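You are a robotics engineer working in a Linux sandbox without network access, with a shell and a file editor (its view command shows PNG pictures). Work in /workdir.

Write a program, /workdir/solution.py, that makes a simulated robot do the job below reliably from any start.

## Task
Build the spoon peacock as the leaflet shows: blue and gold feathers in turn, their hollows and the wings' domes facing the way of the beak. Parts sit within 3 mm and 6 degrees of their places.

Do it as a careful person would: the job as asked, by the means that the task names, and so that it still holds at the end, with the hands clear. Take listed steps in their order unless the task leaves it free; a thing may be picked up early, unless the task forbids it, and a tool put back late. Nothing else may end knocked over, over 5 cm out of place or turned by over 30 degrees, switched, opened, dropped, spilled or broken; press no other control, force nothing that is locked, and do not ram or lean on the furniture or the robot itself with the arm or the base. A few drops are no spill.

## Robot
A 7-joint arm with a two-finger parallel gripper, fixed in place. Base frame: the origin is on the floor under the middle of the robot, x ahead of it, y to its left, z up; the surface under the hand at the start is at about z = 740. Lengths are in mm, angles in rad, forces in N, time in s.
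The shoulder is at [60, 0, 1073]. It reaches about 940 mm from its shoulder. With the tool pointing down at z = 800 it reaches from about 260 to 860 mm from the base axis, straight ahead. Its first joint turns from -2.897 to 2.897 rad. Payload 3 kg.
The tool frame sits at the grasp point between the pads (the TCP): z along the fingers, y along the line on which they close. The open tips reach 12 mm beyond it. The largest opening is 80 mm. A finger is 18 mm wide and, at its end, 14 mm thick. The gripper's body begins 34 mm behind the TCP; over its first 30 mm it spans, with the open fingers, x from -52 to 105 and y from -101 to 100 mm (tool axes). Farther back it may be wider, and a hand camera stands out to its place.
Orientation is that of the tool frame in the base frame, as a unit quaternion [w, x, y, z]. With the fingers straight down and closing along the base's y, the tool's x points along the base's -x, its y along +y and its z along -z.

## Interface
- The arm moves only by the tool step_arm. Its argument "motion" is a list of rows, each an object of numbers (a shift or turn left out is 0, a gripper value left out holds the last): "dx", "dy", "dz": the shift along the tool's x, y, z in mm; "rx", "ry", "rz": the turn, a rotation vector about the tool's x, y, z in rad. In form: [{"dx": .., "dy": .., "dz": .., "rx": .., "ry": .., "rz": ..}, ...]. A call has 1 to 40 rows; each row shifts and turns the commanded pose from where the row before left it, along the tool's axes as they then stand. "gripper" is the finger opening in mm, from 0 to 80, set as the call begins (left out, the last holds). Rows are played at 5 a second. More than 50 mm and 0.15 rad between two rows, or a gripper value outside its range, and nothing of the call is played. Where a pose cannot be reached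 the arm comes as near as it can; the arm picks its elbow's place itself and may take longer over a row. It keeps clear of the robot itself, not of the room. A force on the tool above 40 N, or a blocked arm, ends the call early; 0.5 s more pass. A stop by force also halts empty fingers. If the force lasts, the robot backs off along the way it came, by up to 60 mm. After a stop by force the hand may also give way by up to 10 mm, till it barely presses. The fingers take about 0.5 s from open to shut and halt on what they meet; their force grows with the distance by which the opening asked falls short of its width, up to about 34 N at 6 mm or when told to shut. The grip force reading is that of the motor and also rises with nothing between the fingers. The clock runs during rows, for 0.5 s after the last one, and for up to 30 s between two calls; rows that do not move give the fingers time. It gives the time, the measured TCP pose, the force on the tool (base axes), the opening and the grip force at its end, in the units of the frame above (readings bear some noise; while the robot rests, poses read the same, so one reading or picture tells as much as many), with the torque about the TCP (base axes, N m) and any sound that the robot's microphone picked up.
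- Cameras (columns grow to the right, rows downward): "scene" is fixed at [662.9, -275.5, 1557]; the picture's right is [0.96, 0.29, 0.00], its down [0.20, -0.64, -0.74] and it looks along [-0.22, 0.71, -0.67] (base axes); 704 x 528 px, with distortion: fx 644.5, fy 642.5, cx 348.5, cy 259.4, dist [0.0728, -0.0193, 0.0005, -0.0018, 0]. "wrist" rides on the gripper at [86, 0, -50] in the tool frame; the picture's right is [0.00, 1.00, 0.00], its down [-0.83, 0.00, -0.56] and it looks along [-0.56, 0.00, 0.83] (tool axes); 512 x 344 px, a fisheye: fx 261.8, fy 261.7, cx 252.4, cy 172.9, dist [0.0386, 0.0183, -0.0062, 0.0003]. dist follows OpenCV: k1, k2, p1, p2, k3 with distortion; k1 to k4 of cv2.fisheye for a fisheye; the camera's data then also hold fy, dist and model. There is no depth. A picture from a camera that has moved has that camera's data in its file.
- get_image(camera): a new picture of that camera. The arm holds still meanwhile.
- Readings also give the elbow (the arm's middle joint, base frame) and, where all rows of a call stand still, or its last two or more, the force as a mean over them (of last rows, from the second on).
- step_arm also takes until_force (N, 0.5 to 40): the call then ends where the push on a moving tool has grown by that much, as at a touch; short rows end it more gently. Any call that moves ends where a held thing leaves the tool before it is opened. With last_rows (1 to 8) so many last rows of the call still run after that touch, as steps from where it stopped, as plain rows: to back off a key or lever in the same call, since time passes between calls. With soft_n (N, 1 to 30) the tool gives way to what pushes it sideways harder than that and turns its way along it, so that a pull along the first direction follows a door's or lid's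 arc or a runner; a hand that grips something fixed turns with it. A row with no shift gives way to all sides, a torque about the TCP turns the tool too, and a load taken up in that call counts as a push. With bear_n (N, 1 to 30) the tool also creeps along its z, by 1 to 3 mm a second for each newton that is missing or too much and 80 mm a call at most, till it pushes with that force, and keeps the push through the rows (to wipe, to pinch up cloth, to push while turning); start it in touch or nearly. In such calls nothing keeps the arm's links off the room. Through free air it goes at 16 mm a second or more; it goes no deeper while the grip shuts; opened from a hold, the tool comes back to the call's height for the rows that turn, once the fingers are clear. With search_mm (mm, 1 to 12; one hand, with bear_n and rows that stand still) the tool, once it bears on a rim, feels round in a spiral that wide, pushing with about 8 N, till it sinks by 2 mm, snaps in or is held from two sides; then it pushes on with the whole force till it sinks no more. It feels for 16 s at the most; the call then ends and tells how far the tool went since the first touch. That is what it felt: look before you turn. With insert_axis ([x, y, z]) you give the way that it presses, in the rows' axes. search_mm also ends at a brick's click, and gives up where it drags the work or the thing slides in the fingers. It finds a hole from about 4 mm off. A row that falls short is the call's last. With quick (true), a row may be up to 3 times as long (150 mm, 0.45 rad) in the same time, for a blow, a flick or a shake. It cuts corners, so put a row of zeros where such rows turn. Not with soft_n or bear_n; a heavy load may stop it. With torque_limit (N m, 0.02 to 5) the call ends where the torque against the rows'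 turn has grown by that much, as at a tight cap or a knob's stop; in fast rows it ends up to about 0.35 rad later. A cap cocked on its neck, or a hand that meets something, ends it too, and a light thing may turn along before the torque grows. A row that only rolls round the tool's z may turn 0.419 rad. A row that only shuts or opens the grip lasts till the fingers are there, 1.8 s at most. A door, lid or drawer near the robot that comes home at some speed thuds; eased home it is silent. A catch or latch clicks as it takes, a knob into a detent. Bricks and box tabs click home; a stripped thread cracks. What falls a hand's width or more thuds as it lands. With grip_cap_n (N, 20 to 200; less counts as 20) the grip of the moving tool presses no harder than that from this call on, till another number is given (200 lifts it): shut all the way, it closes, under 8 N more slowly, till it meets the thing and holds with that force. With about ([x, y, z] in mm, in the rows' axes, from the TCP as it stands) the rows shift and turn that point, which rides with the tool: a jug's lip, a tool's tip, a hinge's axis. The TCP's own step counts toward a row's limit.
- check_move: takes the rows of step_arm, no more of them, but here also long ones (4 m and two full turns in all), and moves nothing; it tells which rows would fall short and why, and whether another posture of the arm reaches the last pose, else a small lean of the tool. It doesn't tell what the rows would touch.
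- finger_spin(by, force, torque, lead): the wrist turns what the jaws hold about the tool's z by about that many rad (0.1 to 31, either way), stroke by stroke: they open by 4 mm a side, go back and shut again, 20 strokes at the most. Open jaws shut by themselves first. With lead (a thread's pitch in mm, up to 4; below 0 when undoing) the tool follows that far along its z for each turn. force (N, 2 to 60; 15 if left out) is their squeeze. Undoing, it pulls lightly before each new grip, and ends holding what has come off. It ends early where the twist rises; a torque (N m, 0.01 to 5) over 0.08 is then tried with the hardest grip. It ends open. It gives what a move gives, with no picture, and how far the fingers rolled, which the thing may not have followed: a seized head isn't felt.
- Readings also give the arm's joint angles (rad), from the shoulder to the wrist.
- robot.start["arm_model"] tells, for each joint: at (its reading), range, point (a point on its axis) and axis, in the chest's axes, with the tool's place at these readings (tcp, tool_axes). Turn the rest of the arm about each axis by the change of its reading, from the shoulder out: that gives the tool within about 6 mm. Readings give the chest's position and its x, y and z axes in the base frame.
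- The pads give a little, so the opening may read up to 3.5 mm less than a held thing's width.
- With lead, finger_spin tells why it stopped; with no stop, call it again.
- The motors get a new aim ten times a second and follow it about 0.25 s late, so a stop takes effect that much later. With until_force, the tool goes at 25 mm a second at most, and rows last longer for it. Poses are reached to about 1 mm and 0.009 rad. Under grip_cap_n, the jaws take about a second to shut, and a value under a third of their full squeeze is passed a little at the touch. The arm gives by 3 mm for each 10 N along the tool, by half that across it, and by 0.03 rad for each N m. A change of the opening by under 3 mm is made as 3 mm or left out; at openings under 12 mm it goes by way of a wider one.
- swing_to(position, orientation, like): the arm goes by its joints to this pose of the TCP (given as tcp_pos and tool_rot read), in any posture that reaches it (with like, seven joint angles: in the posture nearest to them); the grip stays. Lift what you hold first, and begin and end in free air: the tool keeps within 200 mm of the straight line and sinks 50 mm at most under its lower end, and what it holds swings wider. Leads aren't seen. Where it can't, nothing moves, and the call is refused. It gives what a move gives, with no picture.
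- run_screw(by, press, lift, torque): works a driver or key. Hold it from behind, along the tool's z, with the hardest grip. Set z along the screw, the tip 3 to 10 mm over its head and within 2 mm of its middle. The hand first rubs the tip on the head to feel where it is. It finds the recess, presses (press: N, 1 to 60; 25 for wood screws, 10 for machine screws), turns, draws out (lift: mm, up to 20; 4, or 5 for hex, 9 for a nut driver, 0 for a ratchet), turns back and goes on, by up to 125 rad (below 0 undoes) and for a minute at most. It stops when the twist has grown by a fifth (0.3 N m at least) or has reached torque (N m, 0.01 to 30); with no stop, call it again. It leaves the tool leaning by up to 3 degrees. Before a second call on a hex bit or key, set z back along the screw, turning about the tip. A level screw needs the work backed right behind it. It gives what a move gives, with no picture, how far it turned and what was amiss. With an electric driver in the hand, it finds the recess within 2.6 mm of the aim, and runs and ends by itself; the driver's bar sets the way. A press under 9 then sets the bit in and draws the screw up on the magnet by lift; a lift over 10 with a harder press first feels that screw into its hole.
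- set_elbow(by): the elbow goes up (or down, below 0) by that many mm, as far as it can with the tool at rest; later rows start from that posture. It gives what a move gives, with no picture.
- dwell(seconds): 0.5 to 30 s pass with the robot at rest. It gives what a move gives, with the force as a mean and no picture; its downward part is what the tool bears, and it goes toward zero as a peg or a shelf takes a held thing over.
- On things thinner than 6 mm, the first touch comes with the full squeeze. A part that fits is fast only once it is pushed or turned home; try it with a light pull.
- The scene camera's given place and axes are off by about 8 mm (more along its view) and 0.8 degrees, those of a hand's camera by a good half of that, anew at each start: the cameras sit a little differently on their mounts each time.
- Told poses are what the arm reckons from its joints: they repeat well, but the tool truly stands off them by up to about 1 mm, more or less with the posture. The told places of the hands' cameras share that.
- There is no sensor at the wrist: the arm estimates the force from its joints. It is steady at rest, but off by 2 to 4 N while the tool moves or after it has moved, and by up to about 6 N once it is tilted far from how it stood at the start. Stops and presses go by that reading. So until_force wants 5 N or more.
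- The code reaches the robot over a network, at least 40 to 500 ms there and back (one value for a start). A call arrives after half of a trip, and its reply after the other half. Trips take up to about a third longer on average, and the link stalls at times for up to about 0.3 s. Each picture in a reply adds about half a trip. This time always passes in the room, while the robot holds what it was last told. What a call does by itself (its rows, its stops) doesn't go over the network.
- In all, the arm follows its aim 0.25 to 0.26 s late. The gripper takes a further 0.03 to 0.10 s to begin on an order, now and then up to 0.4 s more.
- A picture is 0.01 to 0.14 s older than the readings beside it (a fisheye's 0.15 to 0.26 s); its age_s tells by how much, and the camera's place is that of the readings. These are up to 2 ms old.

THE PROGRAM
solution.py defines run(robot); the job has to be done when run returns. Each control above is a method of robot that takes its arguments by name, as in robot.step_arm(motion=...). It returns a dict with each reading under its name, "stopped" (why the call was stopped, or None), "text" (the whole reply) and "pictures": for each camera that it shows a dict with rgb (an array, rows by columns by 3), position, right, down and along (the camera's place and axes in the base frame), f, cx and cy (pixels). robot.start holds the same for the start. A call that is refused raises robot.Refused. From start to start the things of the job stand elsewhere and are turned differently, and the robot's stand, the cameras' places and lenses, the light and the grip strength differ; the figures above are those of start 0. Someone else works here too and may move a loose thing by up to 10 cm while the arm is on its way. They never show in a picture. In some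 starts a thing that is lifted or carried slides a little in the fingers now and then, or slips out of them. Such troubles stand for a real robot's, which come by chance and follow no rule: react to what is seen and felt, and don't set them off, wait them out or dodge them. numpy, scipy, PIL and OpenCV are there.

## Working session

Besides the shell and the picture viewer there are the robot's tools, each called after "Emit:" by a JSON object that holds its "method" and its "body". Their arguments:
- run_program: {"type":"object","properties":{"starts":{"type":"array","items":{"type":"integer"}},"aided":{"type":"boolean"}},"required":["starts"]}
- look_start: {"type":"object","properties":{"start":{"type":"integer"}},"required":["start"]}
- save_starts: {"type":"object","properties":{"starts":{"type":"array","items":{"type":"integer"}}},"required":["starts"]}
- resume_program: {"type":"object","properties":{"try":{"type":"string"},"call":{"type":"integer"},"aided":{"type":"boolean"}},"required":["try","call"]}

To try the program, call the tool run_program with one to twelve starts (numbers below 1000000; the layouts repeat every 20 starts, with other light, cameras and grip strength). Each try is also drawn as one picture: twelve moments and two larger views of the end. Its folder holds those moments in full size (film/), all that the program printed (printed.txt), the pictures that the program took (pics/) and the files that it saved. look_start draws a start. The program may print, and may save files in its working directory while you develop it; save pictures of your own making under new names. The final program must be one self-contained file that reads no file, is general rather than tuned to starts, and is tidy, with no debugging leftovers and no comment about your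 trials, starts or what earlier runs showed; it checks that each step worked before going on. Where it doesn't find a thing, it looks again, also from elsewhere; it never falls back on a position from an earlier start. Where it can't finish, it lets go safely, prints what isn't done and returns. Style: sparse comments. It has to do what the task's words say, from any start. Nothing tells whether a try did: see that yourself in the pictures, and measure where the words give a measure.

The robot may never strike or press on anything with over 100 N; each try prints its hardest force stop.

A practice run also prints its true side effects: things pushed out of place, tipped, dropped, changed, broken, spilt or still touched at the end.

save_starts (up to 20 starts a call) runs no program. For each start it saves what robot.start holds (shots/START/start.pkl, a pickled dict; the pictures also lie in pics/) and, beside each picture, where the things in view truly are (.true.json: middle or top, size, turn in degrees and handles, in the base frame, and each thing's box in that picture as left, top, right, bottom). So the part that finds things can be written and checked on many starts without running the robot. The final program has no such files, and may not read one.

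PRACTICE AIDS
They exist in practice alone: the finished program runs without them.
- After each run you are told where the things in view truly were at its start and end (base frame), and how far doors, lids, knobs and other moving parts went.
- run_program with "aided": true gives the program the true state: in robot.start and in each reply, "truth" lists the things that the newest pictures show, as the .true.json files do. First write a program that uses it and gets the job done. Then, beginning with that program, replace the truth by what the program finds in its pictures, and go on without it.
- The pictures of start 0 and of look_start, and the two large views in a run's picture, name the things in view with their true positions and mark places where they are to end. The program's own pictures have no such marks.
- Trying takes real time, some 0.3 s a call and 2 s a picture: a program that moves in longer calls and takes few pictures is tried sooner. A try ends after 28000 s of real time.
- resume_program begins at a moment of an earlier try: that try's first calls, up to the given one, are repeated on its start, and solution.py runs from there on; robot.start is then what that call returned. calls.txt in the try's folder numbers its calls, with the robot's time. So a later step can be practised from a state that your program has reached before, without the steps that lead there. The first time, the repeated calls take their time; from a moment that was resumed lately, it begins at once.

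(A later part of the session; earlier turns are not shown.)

```bash
cd /workdir && wc -l src/*.py && cat src/g_job.py
```

```text
   111 src/a_geometry.py
   167 src/b_shapes.py
   344 src/c_arm.py
   209 src/d_eye.py
   146 src/e_survey.py
   163 src/f_parts.py
   313 src/g_job.py
   296 src/h_plan.py
   370 src/i_handle.py
  2119 total


# ---------------------------------------------------------------- the job

TABLE = 740.0


class Job:
    def __init__(self, robot):
        shapes = make_shapes()
        self.room = Room(TABLE)
        self.arm = Arm(robot, self.room)
        self.eye = Eye(robot, self.arm, self.room)
        self.block, self.rack, self.plinth, self.leaflet = (
            Thing(name, shapes[name]) for name in ("block", "rack", "plinth", "leaflet"))
        self.parts = make_parts(shapes, self.block, self.rack, self.plinth)
        self.body, self.neck = self.parts[-5], self.parts[-2]
        self.stale, self.surveys, self.losses, self.site = True, 0, 0, None
        self.random = np.random.default_rng(0)
        camera = robot.start["pictures"]["scene"]
        ahead = camera["position"] + camera["along"] * (TABLE - camera["position"][2]) / camera["along"][2]
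        self.finder = Finder(self.eye, 620 * unit(ahead[:2]))

    def group(self, thing):
        return [thing] + [p for p in self.parts if p is not thing and p.rides(thing)]

    def slack(self, thing, scale=1.0):
        if thing is self.leaflet:
            return np.multiply((8, 3, 1, 0.5, 0.2, 1.2), scale), EYE
        if thing.parent is self.arm:
            return np.multiply((0.6, 0.5, 0.6, 1.2, 0.6, 0.7), scale), inv(thing.local)
        if isinstance(thing, Part) and thing.place and thing.place.depth < 2:
            return np.multiply((1.5, 1.5, 0.1, 0.1, 0.1, 0.1), scale), thing.pivot
        if isinstance(thing, Part) and thing.place:
            return np.multiply((0.25, 0.25, 0.3) + (thing.play,) * 3, scale), thing.pivot
        if isinstance(thing, Part):
            pivot = shift(*apply(thing.pose, thing.shape.middle)) @ rz(bearing(thing.pose[:, 2]))
            return np.multiply((1.5, 1.5, 0.2, 1.5, 0.25, 1.5), scale), inv(thing.pose) @ pivot
        return level(2 * scale, scale, 0.3)

    # ------------------------------------------------------------ looking

    def usable(self, poses, gap=25, spare=0.15):
        """Those of the poses that the arm reaches with room to spare."""
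        arm = self.arm
        q, rooms = arm.chain.postures(np.array(poses))
        cloud, load = self.room.cloud(arm.carried()), arm.load()
        for pose, room, balls in zip(poses, rooms, arm.chain.balls(q)):
            off_base = np.hypot(*apply(pose, (114, 0, -80))[:2]) > 200
            if off_base and room > spare and self.room.clearance([pose], arm.opening, cloud, balls[None], load)[0] > gap:
                yield pose

    def view(self, point, distance, yaw, lean):
        """The tool's pose for a look at the point; at yaw 0 the camera is on the robot's side."""
        tool = hand((0, 0, 0), bearing(point) + 180 + yaw, lean)
        camera = tool @ self.eye.mount
        return shift(*(point - camera[:3, 3] - distance * camera[:3, 2])) @ tool

    def look_at(self, point, distance, angles):
        changes = sorted(itertools.product((0, 0.5), (0, 40, 80, 140), (0, 15, -15, 30, -28)),
                         key=lambda change: np.abs(change) @ (6, 1 / 45, 1 / 15))
        pictures = []
        for yaw, lean in angles:
            poses = [self.view(point, distance + more, yaw - yaw * less, lean + back) for less, more, back in changes]
            with suppress(NoWay):
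                self.arm.reach(itertools.islice(self.usable(poses), 0, 10, 3))
                pictures.append(self.eye.look())
        return pictures

    def sweep(self, rings):
        arm, pictures = self.arm, []
        arm.go(raised(arm.aim, max(0, TABLE + 400 - arm.aim[2, 3])))
        way = np.sign(bearing(self.finder.centre) - bearing(arm.aim[:2, 3])) or 1
        for reach, lean, angles in rings:
            for angle in angles:
                arm.travel(rz(bearing(self.finder.centre) + way * angle) @ hand((reach, 0, TABLE + 400), 180, lean))
                pictures.append(self.eye.look())
            way = -way
        return pictures

    def choose(self, pictures, thing, candidates, scale=3):
        """Takes the candidate pose whose edges show best."""
        results = []
        for merit, thing.pose in candidates:
            if merit > 0.7 * candidates[0][0]:
                self.eye.fit(pictures, {thing: self.slack(thing, scale)})
                results.append((merit + np.mean([self.eye.score(pictures, [t]) for t in self.group(thing)]), thing.pose))
        thing.pose = max(results, key=lambda result: result[0])[1]

    def survey(self):
        """Finds the boards and the leaflet: anywhere at first, and later near where they were."""
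        self.surveys += 1
        aside = (0, 8, -8)[self.surveys % 3 - 1]
        pictures = self.sweep(((520, -24, np.add((-45, -15, 15, 45), aside)), (700, -10, np.add((-32, 0, 32), aside))))
        boards = [self.block, self.rack, self.plinth]
        if self.eye.doubt:
            self.room.things.clear()
            for k, board in enumerate(boards):
                self.room.things += self.group(board)
                self.choose(pictures, board, self.finder.boards(pictures, board, self.finder.centre, 720))
                self.eye.fit(pictures, {b: self.slack(b, 3) for b in boards[:k + 1]}, False, 1.0, 5)
            self.room.things.append(self.leaflet)
            self.choose(pictures, self.leaflet, self.finder.sheet(pictures), 2)
            self.calibrate()
        else:
            for thing in boards + [self.leaflet]:
                self.recover(pictures, thing)
        self.room.stakes += [corner for b in boards for corner in apply(b.pose, b.shape.corners[:8])]
        self.room.stakes += list(apply(self.leaflet.pose, [(-210, 0, 0), (210, 0, 0)]))
        return pictures

    def recover(self, pictures, thing):
        """Finds a board or the leaflet that may have been moved a little."""
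        last, things = thing.pose, self.room.things
        self.room.things = [t for t in things if not t.rides(thing)]
        found = self.finder.sheet(pictures) if thing is self.leaflet else self.finder.boards(pictures, thing, last[:2, 3], 170)
        self.room.things = things
        aligned = -0.3 if thing is self.plinth else 0.5  # The plinth can swing round in the fingers.
        poses = [pose for _, pose in found
                 if np.linalg.norm((pose - last)[:2, 3]) < 170 and pose[:, 0] @ last[:, 0] > aligned]
        self.choose(pictures, thing, [(1, pose) for pose in [last] + poses])
        if self.eye.score(pictures, [thing]) < 0.25:
            thing.pose = last
            raise Moved(f"the {thing.name} was not found")

    def calibrate(self):
        """Finds how the camera sits on the hand, from close looks at the block and the plinth."""
        pictures, slacks = [], {}
        for board in (self.block, self.plinth):
            pictures += self.look_at(apply(board.pose, (0, 0, 45)), 215, ((-60, 0), (0, -30), (80, 0), (0, 10)))
            slacks[board] = self.slack(board, 2)
        self.eye.fit(pictures, slacks, False, 1.0, 10)
        slacks.update({p: self.slack(p) for p in self.parts if p.parent is self.block})
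        if min(self.eye.fit(pictures, slacks, False, 1.0)[:2]) < 0.5:
            raise Moved("the boards are not where they seemed to be")
        self.eye.doubt = 0.0

    def refit(self, pictures, thing, scale=1.0, slacks=()):
        """Fits a thing, and what bears it, where it was last seen."""
        stack = thing.stack()
        for part in stack[1:]:
            part.local = part.rest
        scores = self.eye.fit(pictures, {**{t: self.slack(t, scale) for t in stack}, **dict(slacks)})
        if max(scores[0] - 0.05, self.eye.score(pictures, stack)) < (0.25 if isinstance(stack[0], Part) else 0.35):
            raise self.lose(stack[0], "is not where it was")
        return scores[len(stack) - 1]

    def forget(self, thing):
        """Has a part, or else all the boards, looked for again."""
        if isinstance(thing, Part):
            self.room.things.remove(thing)
        else:
            self.stale = True

    def lose(self, thing, why):
        """Forgets where the thing is, and returns the trouble to raise."""
        self.forget(thing)
        return (Trouble if isinstance(thing, Part) else Moved)(f"the {thing.name} {why}")

    def study(self, thing):
        """Measures a standing thing and what it stands on, from two sides. Returns how well it showed."""
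        middle = apply(thing.pose, (thing.shape.corners.min(0) + thing.shape.corners.max(0)) / 2)
        pictures = self.look_at(middle, 185, ((-40, 0), (40, 10)))
        if thing.parent is None:
            return self.refit(pictures, thing, 1.5)
        places = [thing.place]
        if thing.fallen and thing.kind in ("feather", "wing"):
            edge_on = (bearing(thing.pose[:, 0]) - bearing(middle) + 90) % 180 - 90
            pictures += self.look_at(middle, 160, ((edge_on, 0), (edge_on - 180 * np.sign(edge_on), 0)))
            places.append(thing.place.turned(180))
        spread, pivot = self.slack(thing, 1.3)
        spread[2], results = min(2, thing.place.depth / 5), []
        for place, height in itertools.product(places, np.arange(0, thing.place.depth, 7)):
            thing.stand(place, shift(z=height))
            score = self.refit(pictures, thing, 1, {thing: (spread, pivot)})
            results.append((score - 0.06 * np.sign(height), place, thing.local))
        score, thing.place, thing.rest = max(results, key=lambda result: result[0])
        thing.local = thing.rest
        return score

    def find_standing(self, part, reach):
        """Looks whether the part stands in a place that is within reach of where it was last seen."""
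        last = part.pose
        for place in [part.seat] + self.perches(part):
            offset = part.offset(place)
            near = min(np.hypot(*offset[:2]), np.linalg.norm((last - place.pose)[:2, 3])) < reach
            if near and np.linalg.norm(offset[3:]) < 20 + reach:
                part.stand(place)
                self.room.things.append(part)
                if self.study(part) > 0.4:
                    return True
                self.room.things.remove(part)
                part.parent, part.local, part.place = None, last, None
        return False

    def find_lying(self, part, spot):
        """The best match for the part in close looks at a spot: its merit and pose."""
        spot = np.r_[spot[:2], self.room.ground(spot[None])]
        pictures = self.look_at(spot, 200, ((0, -30), (65, -5), (-65, -5)))
        last, rests = part.pose, RESTS[part.kind]
        found = self.finder.strays(pictures, part, rests, spot, 75, 1.5) if len(pictures) > 1 else []
        if not found or found[0][0] <= 0:
            return 0.0, last
        found = [(merit, pose) for merit, pose in found if merit > 0.5 * found[0][0]]
        guesses = found[:4 + 2 * len(rests)]
        guesses += [(merit, self.room.settled(part.shape, pose, 12 if part.kind == "body" else 36)) for merit, pose in guesses]
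        guesses += [(found[0][0], last)] * int(np.linalg.norm(apply(last, part.shape.middle) - spot) < 50)
        results = self.match(pictures, part, guesses, (9, 9, 0, 0, 0, 3))
        for guesses, slack in self.every_turn(part, found):
            if max(merit for merit, _ in results) < SURE.get(part.kind, 0.8):
                results += self.match(pictures, part, guesses, slack)
        return max(results, key=lambda result: result[0])

    def every_turn(self, part, found):
        """Rounds of guesses, each with its slack, for where a blot does not tell how the part lies.

        A bulky part can lie in many ways. A slender one can lean on a board.
        """
        def at(spot, bed, way):
            return shift(*(spot - apply(way, shape.middle))[:2], bed - lowest(shape, way)) @ way

        shape = part.shape
        blots = {round(lowest(shape, pose)): (merit, apply(pose, shape.middle)) for merit, pose in found[::-1]}
        flat = [rz(yaw) @ rest for rest in RESTS[part.kind] for yaw in range(0, 360, 20)]
        if part.kind in ("fan", "body"):
            anyhow = map(frame, Rotation.random(250, self.random).as_matrix())
            for ways, slack in ((flat, (10, 10, 0, 0, 0, 8)), (anyhow, (10, 10, 7, 10, 10, 10))):
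                yield [(merit, at(spot, bed, way)) for way in ways for bed, (merit, spot) in blots.items()], slack
            return
        ring = lathe([(np.ptp(shape.corners[:, 2]) / 2 + 12, 0)], 36)
        for merit, spot in sorted(blots.values(), key=lambda blot: -blot[0]):
            board = self.room.ground(spot + ring) > TABLE
            if 0 < board.mean() < 0.7:
                tilts = [turn(angle * unit(np.cross(board @ ring, (0, 0, 1)))) for angle in np.radians((15, 32, 50))]
                yield [(merit, at(spot, TABLE, tilt @ way)) for tilt in tilts for way in flat], (10, 10, 4, 7, 7, 8)

    def match(self, pictures, part, guesses, slack):
        """Refines the best of the guesses (merit and pose) at how a part lies."""
        for count in (24, 8):
            scores = []
            for k, (merit, part.pose) in enumerate(guesses):
                self.eye.search(pictures, part, slack, self.slack(part)[1])
                scores.append(self.eye.score(pictures, [part]) + merit / 2)
                guesses[k] = merit, part.pose
            guesses, slack = ranked(guesses, scores, count), np.maximum(slack, (0, 0, 3, 4, 1, 4)) * 0.7
        results = []
        for merit, part.pose in guesses:
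            self.eye.fit(pictures, {part: self.slack(part, 3)})
            free, part.pose = part.pose, self.room.settled(part.shape, part.pose, 12)
            for propped in (0, 1, 3):
                part.pose = free if propped == 3 else part.pose
                spread, pivot = self.slack(part)
                score = self.eye.fit(pictures, {part: (spread + propped * np.array((0, 0, 1, 1.2, 1.2, 0)), pivot)})[0]
                results.append((score + merit / 2 - 0.02 * propped - self.doubt(pictures, part), part.pose))
        return results

    def doubt(self, pictures, part):
        """What speaks against a lying pose: it floats, it sinks in, its colour is off or one picture alone shows it."""
        points, (spot, channels) = apply(part.pose, part.shape.corners), TINTS.get(part.name, (None, None))
        gap = (points[:, 2] - self.room.ground(points)).min()
        pale = spot is not None and self.eye.tint(pictures, apply(part.pose, spot), channels) < 0.45
        second = sorted(self.eye.score([picture], [part]) for picture in pictures)[-2]
        return 0.02 * max(gap - 1, 0) + 0.04 * max(-gap - 1, 0) + 0.3 * pale + max(0.25 - second, 0)

    def spots(self, part, pictures):
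        """Spots that are worth a closer look: around where the part was last seen, or anywhere in the pictures."""
        def marked(pictures, centre, reach, count):
            for _, pose in self.finder.strays(pictures, part, RESTS[part.kind][:3], centre, reach, 2.5):
                spot = apply(pose, part.shape.middle)
                if count and all(np.linalg.norm((spot - other)[:2]) > 50 for other in part.searched):
                    count -= 1
                    part.searched.append(spot)
                    yield spot

        last = apply(part.pose, part.shape.middle)
        if TABLE < last[2] < TABLE + 60:
            yield last
        if pictures:
            yield from self.finder.specks(pictures) if part is self.neck else []
            yield from marked(pictures, np.r_[self.finder.centre, 0], 600, 6)
        else:
            last[2] = TABLE
            yield from marked(self.look_at(last, 330, ((0, -30), (65, -10), (-65, -10))), last, 280, 5)

    def find(self, part, pictures):
        if self.find_standing(part, 25):
            return
        last, results, sure = part.pose, [(0.0, EYE)], SURE.get(part.kind, 0.8)
        for spot in self.spots(part, pictures):
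            merit, part.pose = self.find_lying(part, spot)
            results.append((merit, part.pose))
            if 0.6 * sure < merit < sure:
                results.append(self.find_lying(part, apply(part.pose, part.shape.middle)))
            part.pose = last
            if max(merit, results[-1][0]) > sure:
                break
        merit, pose = max(results, key=lambda result: result[0])
        if merit > sure - 0.08 - 0.03 * self.losses:
            part.pose, part.fallen = pose, True
            part.lie(self.room)
            self.room.things.append(part)
        elif not (pictures and self.find_standing(part, 160)):
            self.losses += 1
            raise Moved(f"the {part.name} was not found")

    def take_stock(self):
        """Finds whatever is not known to be where it was."""
        pictures = self.survey() if self.stale else []
        for part in self.parts:
            if part not in self.room.things:
                self.find(part, pictures)
                self.losses, part.searched = 0, []
        self.stale = False
```

```bash
cd /workdir && cat src/h_plan.py
```

```text
    # ------------------------------------------------------------ planning

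    def rate(self, thing, pose, lift, grips):
        """How well each grip suits the thing at this pose, from which it leaves by lift; 0 if not at all."""
        goals = np.array([[pose @ g.pose, pose @ g.pose @ shift(z=-45), shift(*lift) @ pose @ g.pose] for g in grips])
        cloud = self.room.cloud(self.group(thing))
        distances = np.linalg.norm((cloud - apply(pose, thing.shape.middle))[:, :2], axis=1)
        near, cloud, merits = cloud[distances < 270 + np.hypot(*lift[:2])], cloud[distances < 480], np.zeros(len(grips))
        gaps = [self.room.clearance(poses, g.opening, near).min() for poses, g in zip(goals, grips)]
        clear = np.flatnonzero(np.array(gaps) > 0.3)
        if len(clear):
            q, room = self.arm.chain.postures(goals[clear].reshape(-1, 4, 4))
            balls = self.arm.chain.balls(q[::3])
            whole = np.ptp(q[:, 6].reshape(-1, 3), axis=1) < 1.5
            for k, spare, arm in zip(clear, room.reshape(-1, 3).min(1) * whole, balls):
                if spare > 0.08 and self.room.clearance(goals[k, :1], grips[k].opening, cloud, arm[None])[0] > 0.3:
                    merits[k] = min(spare / 0.5, 1) * (0.5 + min(gaps[k] / 16, 0.5)) / (1 + 0.5 * grips[k].cost)
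        return merits

    def rate_at(self, part, place=None):
        """Ratings of the part's grips where it is, or at a place; to put it in, its tip has to be free and in sight."""
        def serves(grip):
            sight = unit(apply(inv(grip.pose @ self.eye.mount), part.tip))
            free = not part.tang or apply(grip.pose, [(-9.5, 0, 12), (9.5, 0, 12)])[:, 2].min() > 4
            return free and grip.pose[2, 2] < 0.1 and grip.width > 4 and abs(sight[1]) < 0.54

        pose = part.pose if place is None else place.pose @ shift(z=place.drop)
        fit = np.array([place is None or not place.depth or serves(grip) for grip in part.grips])
        place = place or part.place
        lift = (place.pose @ shift(z=place.depth + 26) - pose)[:3, 3] if place and place.depth else (0, 0, 25)
        merits = np.zeros(len(fit))
        if fit.any():
            merits[fit] = self.rate(part, pose, lift, list(itertools.compress(part.grips, fit)))
        return merits

    def free_spots(self, skip, reach):
        """Points among the things on the table that have nothing within reach."""
        spots = np.mgrid[-400:401:20, -500:501:20].reshape(2, -1).T + self.plinth.pose[:2, 3]
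        gaps = cKDTree(self.room.cloud(skip)[:, :2]).query(spots)[0]
        return spots[(self.room.outside(spots) < -20) & (gaps > reach)]

    def plan(self, part, failures=0):
        """The grip and the next place for a part: its seat, else a perch or a bed from which it gets there.

        After a slide or misses, other places are preferred. Returns None if no grip suits.
        """
        held = self.arm.held is part
        here = np.eye(len(part.grips))[-1] if held else self.rate_at(part)
        here *= self.random.uniform(0.4, 1, len(here)) ** min(failures + part.picks // 3, 3)
        direct = self.rate_at(part, part.seat)

        def option(merits, place):
            tried = held and place.key == part.goal.key
            doubtful = not part.trust and place is part.seat and part.kind not in ("fan", "body")
            shunned = held and (doubtful or tried and failures % 3 == 2)
            return here * merits * (0.001 if shunned else 1 + tried), place

        def better(place):
            return place.pose[2, 2] > part.pose[2, 2] + 0.3 or part.parent is self.body and place.owner is not self.body

        options, rated, onward = [option(direct, part.seat)], [], np.sqrt(direct)
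        for places in (self.perches, self.beds, lambda part: []):
            if max(merits.max() for merits, _ in options) < 0.08 * here.max():
                rated += [(self.rate_at(part, place), place) for place in places(part)]
                worths = [0.7 * (np.sqrt(merits) * onward).max() + 0.01 * better(place) for merits, place in rated]
                options += [option(worth * merits * (held | (worth > onward)), place)
                            for (merits, place), worth in zip(rated, worths)]
                onward = np.max([onward] + [worth * np.sqrt(merits) for (merits, _), worth in zip(rated, worths)], axis=0)
        merits, place = max(options, key=lambda option: option[0].max())
        return (part.grips[merits.argmax()], place) if merits.any() else None

    def perches(self, part):
        """Free places in the holders where the part can stand; for a tube or the fan also the seat, turned."""
        if not part.tang:
            seats = {"fan": [Place(self.plinth, part.seat.local, 28, 4, 21)], "tube": [part.seat], "body": []}[part.kind]
            angles = range(0, 360, 45 if part.kind == "tube" else 180)
            return [place.turned(angle) for place in [part.home] + seats for angle in angles]
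        slots = [(self.block, 80, -70)] + [(p.home.owner, *p.home.local[:2, 3]) for p in self.parts if p.home and p.tang]
        places = [Place(owner, shift(x, y, 4) @ rz(angle), 16, 1, 8 if part.kind == "wing" else 4)
                  for owner, x, y in slots for angle in (0, 180)]
        places += [Place(self.body, self.neck.seat.local @ rz(angle), 17, 1, 4) for angle in (0, 180) if part.kind == "wing"]
        taken = [p.pose[:3, 3] for p in self.parts if p is not part]
        return [place for place in places if np.linalg.norm(taken - place.pose[:3, 3], axis=1).min() > 15]

    def beds(self, part):
        """Places on the boards and the table where the part could rest: as it does now, or more upright.

        For a part that has been hard to get at, there are more of them.
        """
        if part.place:
            return []
        count, step = (28, 22.5) if part.snags else (10, 45)
        spots = self.free_spots([part], 35)
        spots = spots[np.argsort(np.abs(np.linalg.norm(spots, axis=1) - 560))]
        chosen = [self.rack.pose[:2, 3], apply(self.block.pose, (0, -33, 0))[:2], apply(self.block.pose, (-15, 35, 0))[:2]]
        for spot in spots:
            if len(chosen) < count and np.linalg.norm(chosen - spot, axis=1).min() > 55:
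                chosen.append(spot)
        up = -part.local[2, :3] if self.arm.held is part else part.pose[2, :3]
        nearest = max(RESTS[part.kind], key=lambda rest: rest[2, :3] @ up)
        rests = [nearest if nearest[2, :3] @ up > 0.55 else EYE]
        rests += [rest for rest in RESTS[part.kind]
                  if rest[2, 2] > rests[0][2, 2] + 0.3 and rest[2, :3] @ rests[0][2, :3] > -0.1]
        cloud, places = cKDTree(self.room.cloud([part])), []
        for rest, spot, angle in itertools.product(rests, chosen, np.arange(0, 360, step) + bearing(self.block.pose[:, 0])):
            points = apply(rest, part.shape.skin)
            rest = shift(*-(points.min(0) + points.max(0))[:2] / 2, 3 - points[:, 2].min()) @ rest
            pose = shift(*spot, self.room.ground(np.array([[*spot, 0]]))[0]) @ rz(angle) @ rest
            points = apply(pose, part.shape.skin)
            if np.ptp(self.room.ground(points)) == 0 and cloud.query(points + (0, 0, 10))[0].min() > 10:
                places.append(Place(None, pose, 0))
        return places

    def ease(self, part):
        return np.sort(self.rate_at(part))[-3:].mean()

    def touches(self, part, ends):
        """Poses in which the shut fingers bear on a lying part, so far from its middle toward its ends."""
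        points, grips = apply(part.pose, part.shape.skin), []
        for end in ends:
            near = apply(part.pose, part.shape.middle + (0, 0, end * np.ptp(part.shape.corners[:, 2])))
            heights = points[:, 2] - 0.4 * np.linalg.norm(points - near, axis=1)
            spot = np.r_[points[heights > heights.max() - 2.5, :2].mean(0), points[heights.argmax(), 2]]
            yaws = np.arange(0, 360, 20) + self.random.uniform(0, 20)
            for yaw, lean in itertools.product(yaws, (0, -25, -45, -60, -72, 15, 35)):
                roll = self.random.choice((0, 0, 20, -20))
                pose = hand(spot, yaw, lean) @ rz(roll)
                pose = pose @ shift(*np.sign(pose[2, :2].round(2)) * (9, 13), -12)  # Their lowest corner is on the spot.
                grips.append(Grip(inv(part.pose) @ pose, 0, 0, (abs(lean) + 2 * abs(roll)) / 40 + 6 * abs(end)))
        return grips

    def raking(self, part):
        """A pose in which the shut fingers bear on a lying part, and a move that draws it into the open."""
        start, points, grips = part.pose, apply(part.pose, part.shape.skin), self.touches(part, (0, -0.35, 0.35))
        grips = ranked(grips, self.rate(part, start, (0, 0, 8), grips), 16)
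        cloud = self.room.cloud([part])
        cloud = cKDTree(cloud[cloud[:, 2] > points[:, 2].min() + 3])
        options, middle = [], points.mean(0)
        for distance, angle in itertools.product((35, 70, 120), np.arange(0, 360, 30) + self.random.uniform(0, 30)):
            move = rz(angle)[:3, 0] * distance
            outside = self.room.outside(middle + move)
            inward = outside < max(self.room.outside(middle) - 10, 0)
            if grips and (inward or outside < 50):
                merits = self.rate(part, start, move, grips) * self.rate(part, start, move / 2, grips)
                if merits.any():
                    gap = cloud.query(points + np.linspace(0.3, 1, 12)[:, None, None] * move)[0].min()
                    part.pose = self.room.settled(part.shape, shift(*move) @ start, 10)
                    part.lie(self.room)
                    merit = (self.ease(part) + distance / 4000) * np.clip(gap / 8, 0.1, 1) ** 2 * merits.max() ** 0.2
                    options.append((merit * (1 if inward else 0.1), start @ grips[merits.argmax()].pose, move))
        part.pose = start
        part.lie(self.room)
        if not options:
            raise Trouble(f"the {part.name} lies out of the hand's reach")
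        return max(options, key=lambda option: option[0])[1:]

    def foresee(self, part, margin=0):
        """Ratings of the part's grips where it waits and at its seat, once the parts before it are in.

        The first also hold if the plinth should creep nearer or aside by the margin.
        """
        earlier, start = self.parts[:self.parts.index(part)], self.plinth.pose
        states = [(thing, thing.parent, thing.local) for thing in earlier + [self.plinth]]
        for other in earlier:
            other.parent, other.local = other.seat.owner, other.seat.local
        here, there = self.rate_at(part), self.rate_at(part, part.seat)
        for angle in (-60, 60):
            if here.any() and there.any():
                self.plinth.pose = shift(*apply(rz(angle), margin * unit((part.pose - start)[:3, 3] * (1, 1, 0)))) @ start
                here = np.minimum(here, self.rate_at(part))
        for thing, parent, local in states:
            thing.parent, thing.local = parent, local
        return here, there

    def suits(self, part, least, margin, ease):
        if not part.place and self.ease(part) < min(least, ease):
            return False
        here, there = self.foresee(part, margin)
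        if part.place:
            return (here * there).max() > least or min(here.max(), there.max()) > 2 * least
        return there.max() > least

    def order_feathers(self):
        """Those nearest the plinth go first, and the seats that would overhang the rack are filled last."""
        toward = unit((self.rack.pose - self.plinth.pose)[:3, 3])
        for first, last in ((1, 4), (4, 8)):
            run = slice(first + sum(p.place is p.seat for p in self.parts[first:last]), last)
            self.parts[first:last] = sorted(self.parts[first:last], key=lambda p: (
                p.place is not p.seat, p.place is not None, np.linalg.norm((p.pose - self.plinth.pose)[:2, 3])))
            seats = sorted((p.seat for p in self.parts[run]), key=lambda seat: (
                3 * abs(seat.local[0, 2]) + 0.5 * self.plinth.pose[:3, :3] @ seat.local[:3, 2] @ toward))
            for part, seat in zip(self.parts[run], seats):
                part.seat = seat

    def plinth_grips(self):
        """By the firmest holds that the parts on it leave free."""
        plinth, load = self.plinth, self.group(self.plinth)[1:]
        holds = ["post", "pins"]
        for part in load:
            holds = {"fan": ["pins"], "tube": ["pin tips"], "body": ["socket"]}.get(part.kind, holds)
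        grips = [grip for hold in holds for grip in make_grips(hold)]
        cloud = self.room.cloud([t for t in self.room.things if t not in load])
        grips = [g for g in grips if self.room.clearance(plinth.pose @ g.pose @ [EYE, shift(z=-45)], g.opening, cloud).min() > 1]
        return ranked(grips, self.rate(plinth, plinth.pose, (0, 0, 50), grips))

    def plinth_way(self, goal, grips):
        """A grip and poses that take the plinth to the goal, just above the table."""
        plinth, start = self.plinth, self.plinth.pose
        cloud = self.room.cloud(self.group(plinth))
        cloud = cloud[np.linalg.norm(cloud - start[:3, 3], axis=1) < 450]
        low, tree = cloud[cloud[:, 2] < TABLE + 45], cKDTree(cloud)
        top = np.vstack([apply(inv(start) @ t.pose, t.shape.skin[::4]) for t in self.group(plinth)[1:]] + [(0, 38, 68)])
        ends = shift(*(goal - start)[:3, 3]) @ start, shift(*(start - goal)[:3, 3]) @ goal
        for via in (goal,) + ends:
            way = [start] + line(start, via, 8, 4) + line(via, goal, 8, 4)
            gaps = [min(np.linalg.norm(np.maximum(np.abs(apply(inv(pose), low)[:, :2]) - (70, 55), 0), axis=1).min(),
                        tree.query(apply(pose, top), distance_upper_bound=40)[0].min() - 8) for pose in way]
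            if min(gaps) < min(6, gaps[0] - 0.3) or gaps[-1] < 10:
                continue
            for grip in grips:
                poses = np.array(way[::3] + [goal]) @ grip.pose
                poses = np.vstack([poses, poses[-1:] @ shift(z=-45)])
                q, room = self.arm.chain.postures(poses)
                if (room.min() > 0.06 and np.abs(np.diff(q[:, 6])).max() < 1
                        and self.room.clearance(poses, grip.opening, cloud).min() > 5):
                    return grip, way

    def sites(self, angles):
        """Poses for the plinth, turned by the angles from facing the robot; the handiest first."""
        start, options = self.plinth.pose, []
        for spot, angle in itertools.product([start[:2, 3], *self.free_spots(self.group(self.plinth), 66)], angles):
            cost = np.linalg.norm(spot - start[:2, 3]) + abs(angle + 3) + 2 * max(0, abs(np.linalg.norm(spot) - 620) - 70)
            options.append((cost, shift(*spot, start[2, 3]) @ rz(bearing(spot) - 90 + angle)))
        return [goal for _, goal in sorted(options, key=lambda option: option[0])]

    def plinth_aside(self, part):
        """A grip and a way to where the plinth lets the hand get on with a lying part; None if that does not help."""
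        def merit(pose):
            plinth.pose = pose
            merits = self.rate_at(part)
            if part.kind == "fan" and merits.any():
                merits *= np.max([self.rate_at(part, place) for place in self.perches(part)], axis=0)
            merits = np.r_[merits, 0.15 * self.rate(part, part.pose, (0, 0, 8), touches)]
            plinth.pose = start
            return np.sort(merits)[-2:].mean()

        plinth, start, grips, touches = self.plinth, self.plinth.pose, self.plinth_grips(), self.touches(part, [0])[::2]
        upon = (np.abs(apply(inv(start) @ part.pose, part.shape.middle)[:2]) < (70, 55)).all()
        part.rest_on(plinth if upon else None)
        enough = 1.5 * merit(start) + 0.03
        if grips and (upon or part.kind == "fan" or merit(raised(start, -1000)) > enough):
            sites = self.sites((-8, 8, -35, 35, -70, 70))
            ways = (self.plinth_way(goal, grips) for goal in sites[:100] + sites[100:1500:7] if merit(goal) > enough)
            return next(filter(None, ways), None)

    def plinth_plan(self):
        """A grip and a way to where the plinth faces the robot with room for the hand; None if it is there."""
        plinth, start, grips = self.plinth, self.plinth.pose, self.plinth_grips()
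        options = [start] if unit(start[:2, 1]) @ unit(start[:2, 3]) > 0.8 else []
        options += self.sites((-8, 8, -24, 24))[:240] if grips else []
        checks, ways = [part for part in self.parts[::-1] if not self.seated(part)], {}
        plinth.pose = raised(start, -1000)
        eases = {part: 0.6 * self.ease(part) * (lowest(part.shape, part.pose) < TABLE + 24) for part in checks}
        plinth.pose = start
        levels = ((0.22, 25), (0.1, 15), (0.03, 6))[len(self.group(plinth)) > 1:]
        for demands, (k, goal) in itertools.product(levels, enumerate(options)):
            if k not in ways:
                ways[k] = None if goal is start else self.plinth_way(goal, grips)
            if ways[k] or goal is start:
                plinth.pose = goal
                self.order_feathers()
                hindrance = next((part for part in checks if not self.suits(part, *demands, eases[part])), None)
                plinth.pose = start
                if hindrance is None:
                    return ways[k]
                checks.sort(key=lambda part: part is not hindrance)
        raise Trouble("there is no room for the peacock")

    def access(self, part):
        """How well a lying part can be gripped when its turn comes, by its best few grips."""
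        return np.sort(self.foresee(part, 20)[0])[-4:].mean()

    def parking(self, part):
        """A grip, and beds where the part can still be reached when its turn comes."""
        start, here, beds = part.pose, self.rate_at(part), self.beds(part)
        merits = np.array([here * self.rate_at(part, bed) for bed in beds])
        if not merits.any():
            raise Trouble(f"there is no place to lay the {part.name} aside")
        for row, bed in zip(merits, beds):
            if row.any():
                part.pose = raised(bed.pose, -3)
                row *= self.access(part) ** 2 + 0.02 * self.rate_at(part).mean()
                part.pose = start
        best = merits.max(0).argmax()
        return part.grips[best], ranked(beds, merits[:, best])
```

```bash
cd /workdir && cat src/i_handle.py
```

```text
    # ------------------------------------------------------------ handling

    def righted(self, thing, grip):
        """The pose that the jaws give a part with play: it keeps only its turn about their line."""
        if not isinstance(thing, Part) or not thing.place:
            return thing.pose
        offset, closing = thing.offset(thing.place), grip.pose[:3, 1]
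        offset[3:] = closing * (closing @ offset[3:])
        return thing.place.pose @ thing.pivot @ twist(offset) @ inv(thing.pivot)

    def take(self, thing, grip):
        """Looks from above, looks again from close, and closes the fingers on the thing."""
        arm = self.arm

        def before(distance):
            return self.righted(thing, grip) @ grip.pose @ shift(z=-distance)

        top = max(apply(t.pose, t.shape.corners)[:, 2].max() for t in self.group(thing.stack()[0]))
        if abs(arm.opening - grip.opening) > 2.5:
            arm.grip(grip.opening)
        above = [raised(before(30), max(15, top + 35 - before(30)[2, 3])), raised(before(30), 15)]
        grip.cost += 3  # Should this fail, another grip is preferred.
        arm.reach([*self.usable(above, 8, 0.05), before(45)])
        pictures = [self.eye.look()]
        self.refit(pictures, thing)
        if arm.go(before(30), step=15, until_force=10):
            pictures.append(self.eye.look())
            self.refit(pictures, thing)
            if arm.creep([raised(before(distance), 2 * grip.low) for distance in (10, 0)], tolerance=0.7):
                if grip.low:
                    arm.go(raised(arm.aim, -9), step=1, until_force=8)
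                    arm.go(arm.pose)
                thing.pose = self.righted(thing, grip)
                if arm.seize(thing, grip.width):
                    thing.local = twist(untwist(thing.local @ grip.pose) * (1, 0, 1, 0, 1, 0)) @ inv(grip.pose)
                    return
                arm.grip(grip.opening)
        arm.go(arm.aim @ shift(z=-40), step=15)
        raise self.lose(thing, "did not get between the fingers")

    def pick(self, part, grip):
        """Takes the part and draws it out of its place; lets go again if the holder does not stay behind."""
        arm, place = self.arm, part.place
        self.take(part, grip)
        start, part.place, part.unsure, part.trust = arm.aim, None, place is None, 0.05
        part.grips.append(Grip(inv(part.local), grip.width, grip.opening))
        part.down, part.picks = -arm.pose[2, :3], part.picks + 1
        way = place.pose[:3, 2] if place else EYE[2, :3]
        lift = place.depth if place else 0
        arm.play([shift(*way * height) @ start for height in [*np.arange(4, lift + 8, 4), lift + 15] + [lift + 26] * 2])
        if not place:
            return
        picture, local = self.eye.look(), part.local
        try:
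            self.refit([picture], place.owner)
        except Moved:
            arm.go(start, step=4, until_force=10)
            self.let_go(part, place)
            raise
        part.unsure = arm.width > 20 and self.fit_held(picture, part, 2) > 2.2  # A bowl can swing about its rim.
        part.local = part.local if part.unsure else local

    def let_go(self, part, place):
        self.arm.go(self.arm.pose)
        self.arm.release(part.grips[-1].opening, place.owner)
        if place.depth:
            part.stand(part.seat if place.key == part.seat.key else place)
        else:
            part.pose = self.room.settled(part.shape, part.pose, 10)
            part.lie(self.room)
        self.arm.go(self.arm.aim @ shift(z=-45), step=15)

    def lay(self, part, beds):
        goals = [bed.pose @ inv(part.local) for bed in beds]
        index = self.arm.reach([raised(goal, 25) for goal in goals])
        self.arm.go(raised(goals[index], -3.5), step=5, until_force=8)
        self.let_go(part, beds[index])
        self.forget(part)

    def rake(self, part):
        arm = self.arm
        pose, move = self.raking(part)
        arm.grip(0)
        arm.travel(pose @ shift(z=-30))
        arm.go(raised(pose, 7), step=10, until_force=10)
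        arm.go(raised(pose, -7), step=1.5, until_force=8)
        arm.go(raised(arm.pose, -2.5))
        start = arm.aim
        arm.go(shift(*move) @ start, step=5, until_force=14)
        part.pose = shift(*(arm.pose - start)[:2, 3]) @ part.pose
        self.forget(part)
        arm.go(raised(arm.pose, 6), raised(arm.pose, 6) @ shift(z=-30), step=10)

    def fit_held(self, picture, part, swing):
        """Fits the part in the fingers, also as if it had slid downward. Returns how far its tip is from where it was."""
        start, results = part.local, []
        down = unit((part.down - self.arm.pose[2, :3]) * (1, 0, 1))
        roll = 6 if self.arm.width > 20 else 0.9  # A bowl that is held by its rim can roll.
        for slide in (0, 2, 6, 10, 14, 18):
            part.local = shift(*down * slide) @ start
            spread = (0.7, 0.9, 2.5, 2, 1.5 * swing, roll) if slide else (0.4, 0.5, 0.4, 1.2, swing, 0.7)
            pivot = inv(part.local) @ ry(np.degrees(np.arctan2(down[0], down[2])))
            score = self.eye.fit([picture], {part: (spread, pivot)})[0]
            results.append((score - part.trust * np.sign(slide), part.local))
        part.local = max(results, key=lambda result: result[0])[1]
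        return np.linalg.norm(apply(part.local, part.tip) - apply(start, part.tip))

    def inspect(self, part):
        """Measures how the part sits in the fingers, with the white leaflet behind it where that is in reach."""
        arm, sheet = self.arm, self.leaflet.pose
        tip = apply(part.local, part.tip)
        options = []
        spots = itertools.product((-130, -60, 0, 60, 130), (70, 130))
        for (x, height), lean, distance in itertools.product(spots, range(0, 61, 15), (60, 110, 170)):
            tool = sheet @ hand((0, 0, 0), -90, lean)
            sight = tool[:3, :3] @ unit(tip - self.eye.mount[:3, 3])
            spot = apply(sheet, (x, height / np.tan(np.radians(60)), height))
            tool = shift(*(spot - distance * sight - apply(tool, tip))) @ tool
            if sight[2] < -0.15:
                hang = 250 * (1 - (tool @ part.local)[2, 2])
                options.append((distance + hang + abs(x) / 3 + np.linalg.norm((tool - arm.pose)[:3, 3]) / 4, tool))
        poses = [tool for _, tool in sorted(options, key=lambda option: option[0])]
        steps = [shift(*sheet[:3, :3] @ step) for step in ((0, 0, 0), (13, 0, 17), (-13, 0, 32))]
        poses = (pose for pose in self.usable(poses, 26) if len(list(self.usable(steps @ pose, 15))) == 3)
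        try:
            arm.reach(itertools.islice(poses, 0, 12, 4))
        except NoWay:
            steps = []
        pose, pictures = arm.aim, [self.eye.look()]
        for step in steps[1:]:
            arm.go(step @ pose)
            pictures.append(self.eye.look())
        # The print moves from picture to picture and the part does not, so the brightest of them wipes the print out.
        blank = Picture({**pictures[0].lens, "rgb": np.max([p.rgb for p in pictures], axis=0)}, arm.pose, arm.opening)
        moved = self.fit_held(blank, part, 1.3)
        if moved > 3:
            self.eye.fit([blank], {part: self.slack(part)})
        elif moved < 2:
            part.trust = max(part.trust, 0.05)
        if part.tang:
            shape, part.shape = part.shape, part.tang
            self.eye.fit([blank], {part: ((0, 0, 0, 0.3, 1.5, 0), inv(part.local))})
            part.shape = shape
        part.grips[-1].pose, arm.width, part.unsure = inv(part.local), arm.opening, False

    def insert(self, part, place, failures):
        """Brings the part over its place by eye and pushes it in.

        The camera is poor at telling how far off the tip is. The height at which a miss is stopped tells that.
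        """
        arm, measured = self.arm, part.local
        sight = unit(apply(measured, part.tip) - self.eye.mount[:3, 3])
        steepness = -sight @ measured[:3, 2]

        def over(height):
            return place.pose @ shift(z=height) @ inv(part.local)

        arm.travel(over(place.depth + 28))
        pictures = [self.eye.look()]
        self.refit(pictures, place.owner)
        limit = 4 if part.kind == "feather" else 1.6
        slid = abs(arm.opening - arm.width) > 0.35 or not failures and self.fit_held(pictures[0], part, 0.6) > limit
        part.local, part.unsure = measured, True
        if slid:
            part.trust = 0
            raise Trouble(f"the {part.name} seems to have slid in the fingers")
        tries = AROUND if part.kind in ("tube", "body") else [ASIDE[part.misses[place.key] % len(ASIDE)]]
        if arm.go(over(place.depth + 11), step=5 if part.trust else 2, until_force=10):
            self.refit(pictures + [self.eye.look()], place.owner)
            for aside in tries:
                part.local = shift(*measured[:3, :2] @ aside) @ measured
                free = arm.creep([over(place.depth + gap) for gap in (5.5, 1.5)], apply(part.local, part.tip))
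                if free:
                    self.push(part, place)
                if part.offset(place)[2] < max(place.drop + 2.5, place.depth - 5.5):
                    return self.let_go(part, place)
                if not free or aside is tries[-1]:
                    break
                arm.go(raised(arm.pose, 6), step=3)
        error = part.offset(place)[2] - place.depth
        if part.tang and place is part.seat:
            error = max(error, 0)
        part.local = shift(*error * (sight / steepness if steepness > 0.5 else -measured[:3, 2])) @ measured
        part.trust = 0.12
        part.misses[place.key] += 1
        self.withdraw(part, place)
        raise Trouble(f"the {part.name} did not go in")

    def push(self, part, place):
        """Pushes the held part in by stages, and watches whether the place gives way."""
        arm, height = self.arm, part.offset(place)[2]
        for stage in range(3):
            entering = height > place.depth - 2.5
            goal = place.depth - 5.5 - place.push / 2 if entering else place.drop - place.push
            arm.go(shift(*place.pose[:3, 2] * (goal - height)) @ arm.aim, step=1.2 if entering else 3,
                   until_force=8 + 2 * place.push)
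            try:
                self.refit([self.eye.look()], place.owner, 1.5)
            except Moved:
                self.withdraw(part, place)
                raise
            height = part.offset(place)[2]
            if not place.drop + 1.5 < height < place.depth - 2.5:
                break

    def withdraw(self, part, place):
        rise = max(10, place.depth + 26 - part.offset(place)[2])
        self.arm.go(shift(*place.pose[:3, 2] * rise) @ self.arm.aim, step=6)

    def press(self, part):
        """Takes a part that stands too high in its seat and pushes it home."""
        grip = part.grips[(self.rate_at(part) * self.rate_at(part, part.seat)).argmax()]
        self.take(part, grip)
        part.grips.append(grip)
        self.push(part, Place(part.seat.owner, part.seat.local, part.seat.depth + 20, part.seat.push + 1))
        self.let_go(part, part.seat)

    def set_plinth(self):
        """Brings the plinth to where the hand has room for all that is left to do."""
        self.site = self.plinth.pose
        plan = self.plinth_plan()
        if plan is None:
            return self.study(self.plinth)
        self.site = plan[1][-1]
        self.move_plinth(*plan)

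    def move_plinth(self, grip, way):
        arm, plinth = self.arm, self.plinth
        lift = 0 if self.body.rides(plinth) else 7
        self.take(plinth, grip)
        poses = [raised(pose, lift) @ grip.pose for pose in way]
        there, steps = False, poses[::2 if lift else 1] + poses[-1:] * 2
        with suppress(Slipped):
            arm.go(poses[0], step=3)
            there = all(arm.play(steps[k:k + 5]) for k in range(0, len(steps), 5))
        with suppress(Slipped):
            arm.go(raised(arm.aim, poses[0][2, 3] - lift - arm.aim[2, 3]), step=2, until_force=20)
        arm.release(grip.opening, None)
        plinth.pose = shift(*plinth.pose[:2, 3], way[0][2, 3]) @ rz(bearing(plinth.pose[:, 0]))
        arm.go(arm.aim @ shift(z=-50))
        self.study(plinth)
        if not there:
            raise Trouble("the plinth did not get to its place")

    # ------------------------------------------------------------ the steps

    def park(self, part):
        """Lays a loose part aside if the tail would grow over it."""
        if self.access(part) < 0.3:
            grip, beds = self.parking(part)
            self.pick(part, grip)
            self.lay(part, beds)

    def make_room(self, part):
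        """Moves the plinth out of the hand's way or, where that does not help, draws a lying part into the open."""
        if part.place:
            return self.set_plinth()
        part.snags += 1
        plan = part.snags % 2 and self.plinth_aside(part)
        if plan:
            self.move_plinth(*plan)
            self.forget(part)
        else:
            self.rake(part)

    def seated(self, part):
        return part in self.room.things and part.place is part.seat and (inv(part.seat.local) @ part.rest)[2, 3] < 2

    def advance(self, part, failures):
        """Takes the part one place further."""
        if part.place is part.seat:
            self.press(part)
        else:
            if self.arm.held is not part:
                plan = self.plan(part, failures)
                if plan is None or not part.place and failures % 4 == 3:
                    return self.make_room(part)
                part.goal, failures = plan[1], 0
                self.pick(part, plan[0])
            unsure = part.unsure and part.goal.depth
            if unsure:
                self.inspect(part)
            if unsure or failures:
                part.goal = (self.plan(part, failures) or (None, part.goal))[1]
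            if not part.goal.depth:
                return self.lay(part, [part.goal])
            self.insert(part, part.goal, failures)
        if self.study(part) < 0.3:
            raise self.lose(part, "is not where it was put")

    def look_over(self):
        """Looks whether all that can come loose is still in its seat."""
        pictures = self.look_at(apply(self.plinth.pose, (0, 0, 130)), 260, ((-45, 15), (0, 30), (45, 15)))
        self.refit(pictures, self.plinth)
        for part in self.parts:
            if part.kind not in ("fan", "tube") and self.refit(pictures, part) < 0.3 and self.study(part) < 0.3:
                raise self.lose(part, "has left its seat")

    def unload(self):
        """Sets down what the hand holds."""
        arm, part = self.arm, self.arm.held
        beds = self.beds(part) if isinstance(part, Part) else []
        with suppress(NoWay):
            return self.lay(part, ranked(beds, [self.rate_at(part, bed)[-1] for bed in beds]))
        arm.go(raised(arm.aim, TABLE - 3 - lowest(part.shape, part.pose)), step=5, until_force=8)
        arm.release(min(arm.opening + 14, 80), None)
        self.forget(part)
        arm.go(arm.aim @ shift(z=-45), step=15)

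    def attempt(self, step, *arguments, ready=False):
        """Runs a step, unless ready only once everything has been found; returns whether it worked."""
        try:
            if not ready:
                self.take_stock()
            step(*arguments)
            return True
        except Slipped as slip:
            print(slip)
            if self.arm.held:
                self.attempt(self.unload, ready=True)
            else:
                self.forget(slip.thing)
        except (Trouble, ValueError) as trouble:
            print(trouble)
            self.stale |= isinstance(trouble, Moved)
        return False

    def build(self):
        if not any(self.attempt(self.set_plinth) for _ in range(10)):
            return
        for _ in range(3):
            self.attempt(self.park, self.neck)
            if self.arm.held:
                self.attempt(self.unload, ready=True)
        tries, failures = Counter(), 0
        while max(tries.values(), default=0) < 30 and self.losses < 5:
            part, held = next((p for p in self.parts if not self.seated(p)), None), self.arm.held
            displaced = np.linalg.norm((self.plinth.pose - self.site)[:2] * (100, 100, 0, 1)) > 30
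            tries[part] += 1
            if held and (held is not part or failures > 5):
                self.attempt(self.unload, ready=True)
            elif self.stale:
                self.attempt(self.take_stock)
            elif part and part.place and not held and displaced:
                self.attempt(self.set_plinth)
            elif part:
                worked = self.attempt(self.advance, part, failures)
                failures = 0 if worked else 1 if self.arm.held is not held else failures + 1
            elif self.attempt(self.look_over):
                return

    def finish(self):
        """Empties the hand, draws it back and tells what is not done."""
        for _ in range(3):
            if self.arm.held:
                self.attempt(self.unload, ready=True)
        self.attempt(self.arm.travel, rz(bearing(self.finder.centre)) @ hand((430, 0, TABLE + 380), 180), ready=True)
        missing = [part.name for part in self.parts if not self.seated(part)]
        print("Not in place: " + ", ".join(missing) if missing else "The peacock is built.")


def run(robot):
    job = Job(robot)
    try:
        job.build()
    except robot.Refused as refusal:
        print("a call was refused:", refusal)
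    finally:
        job.finish()
```

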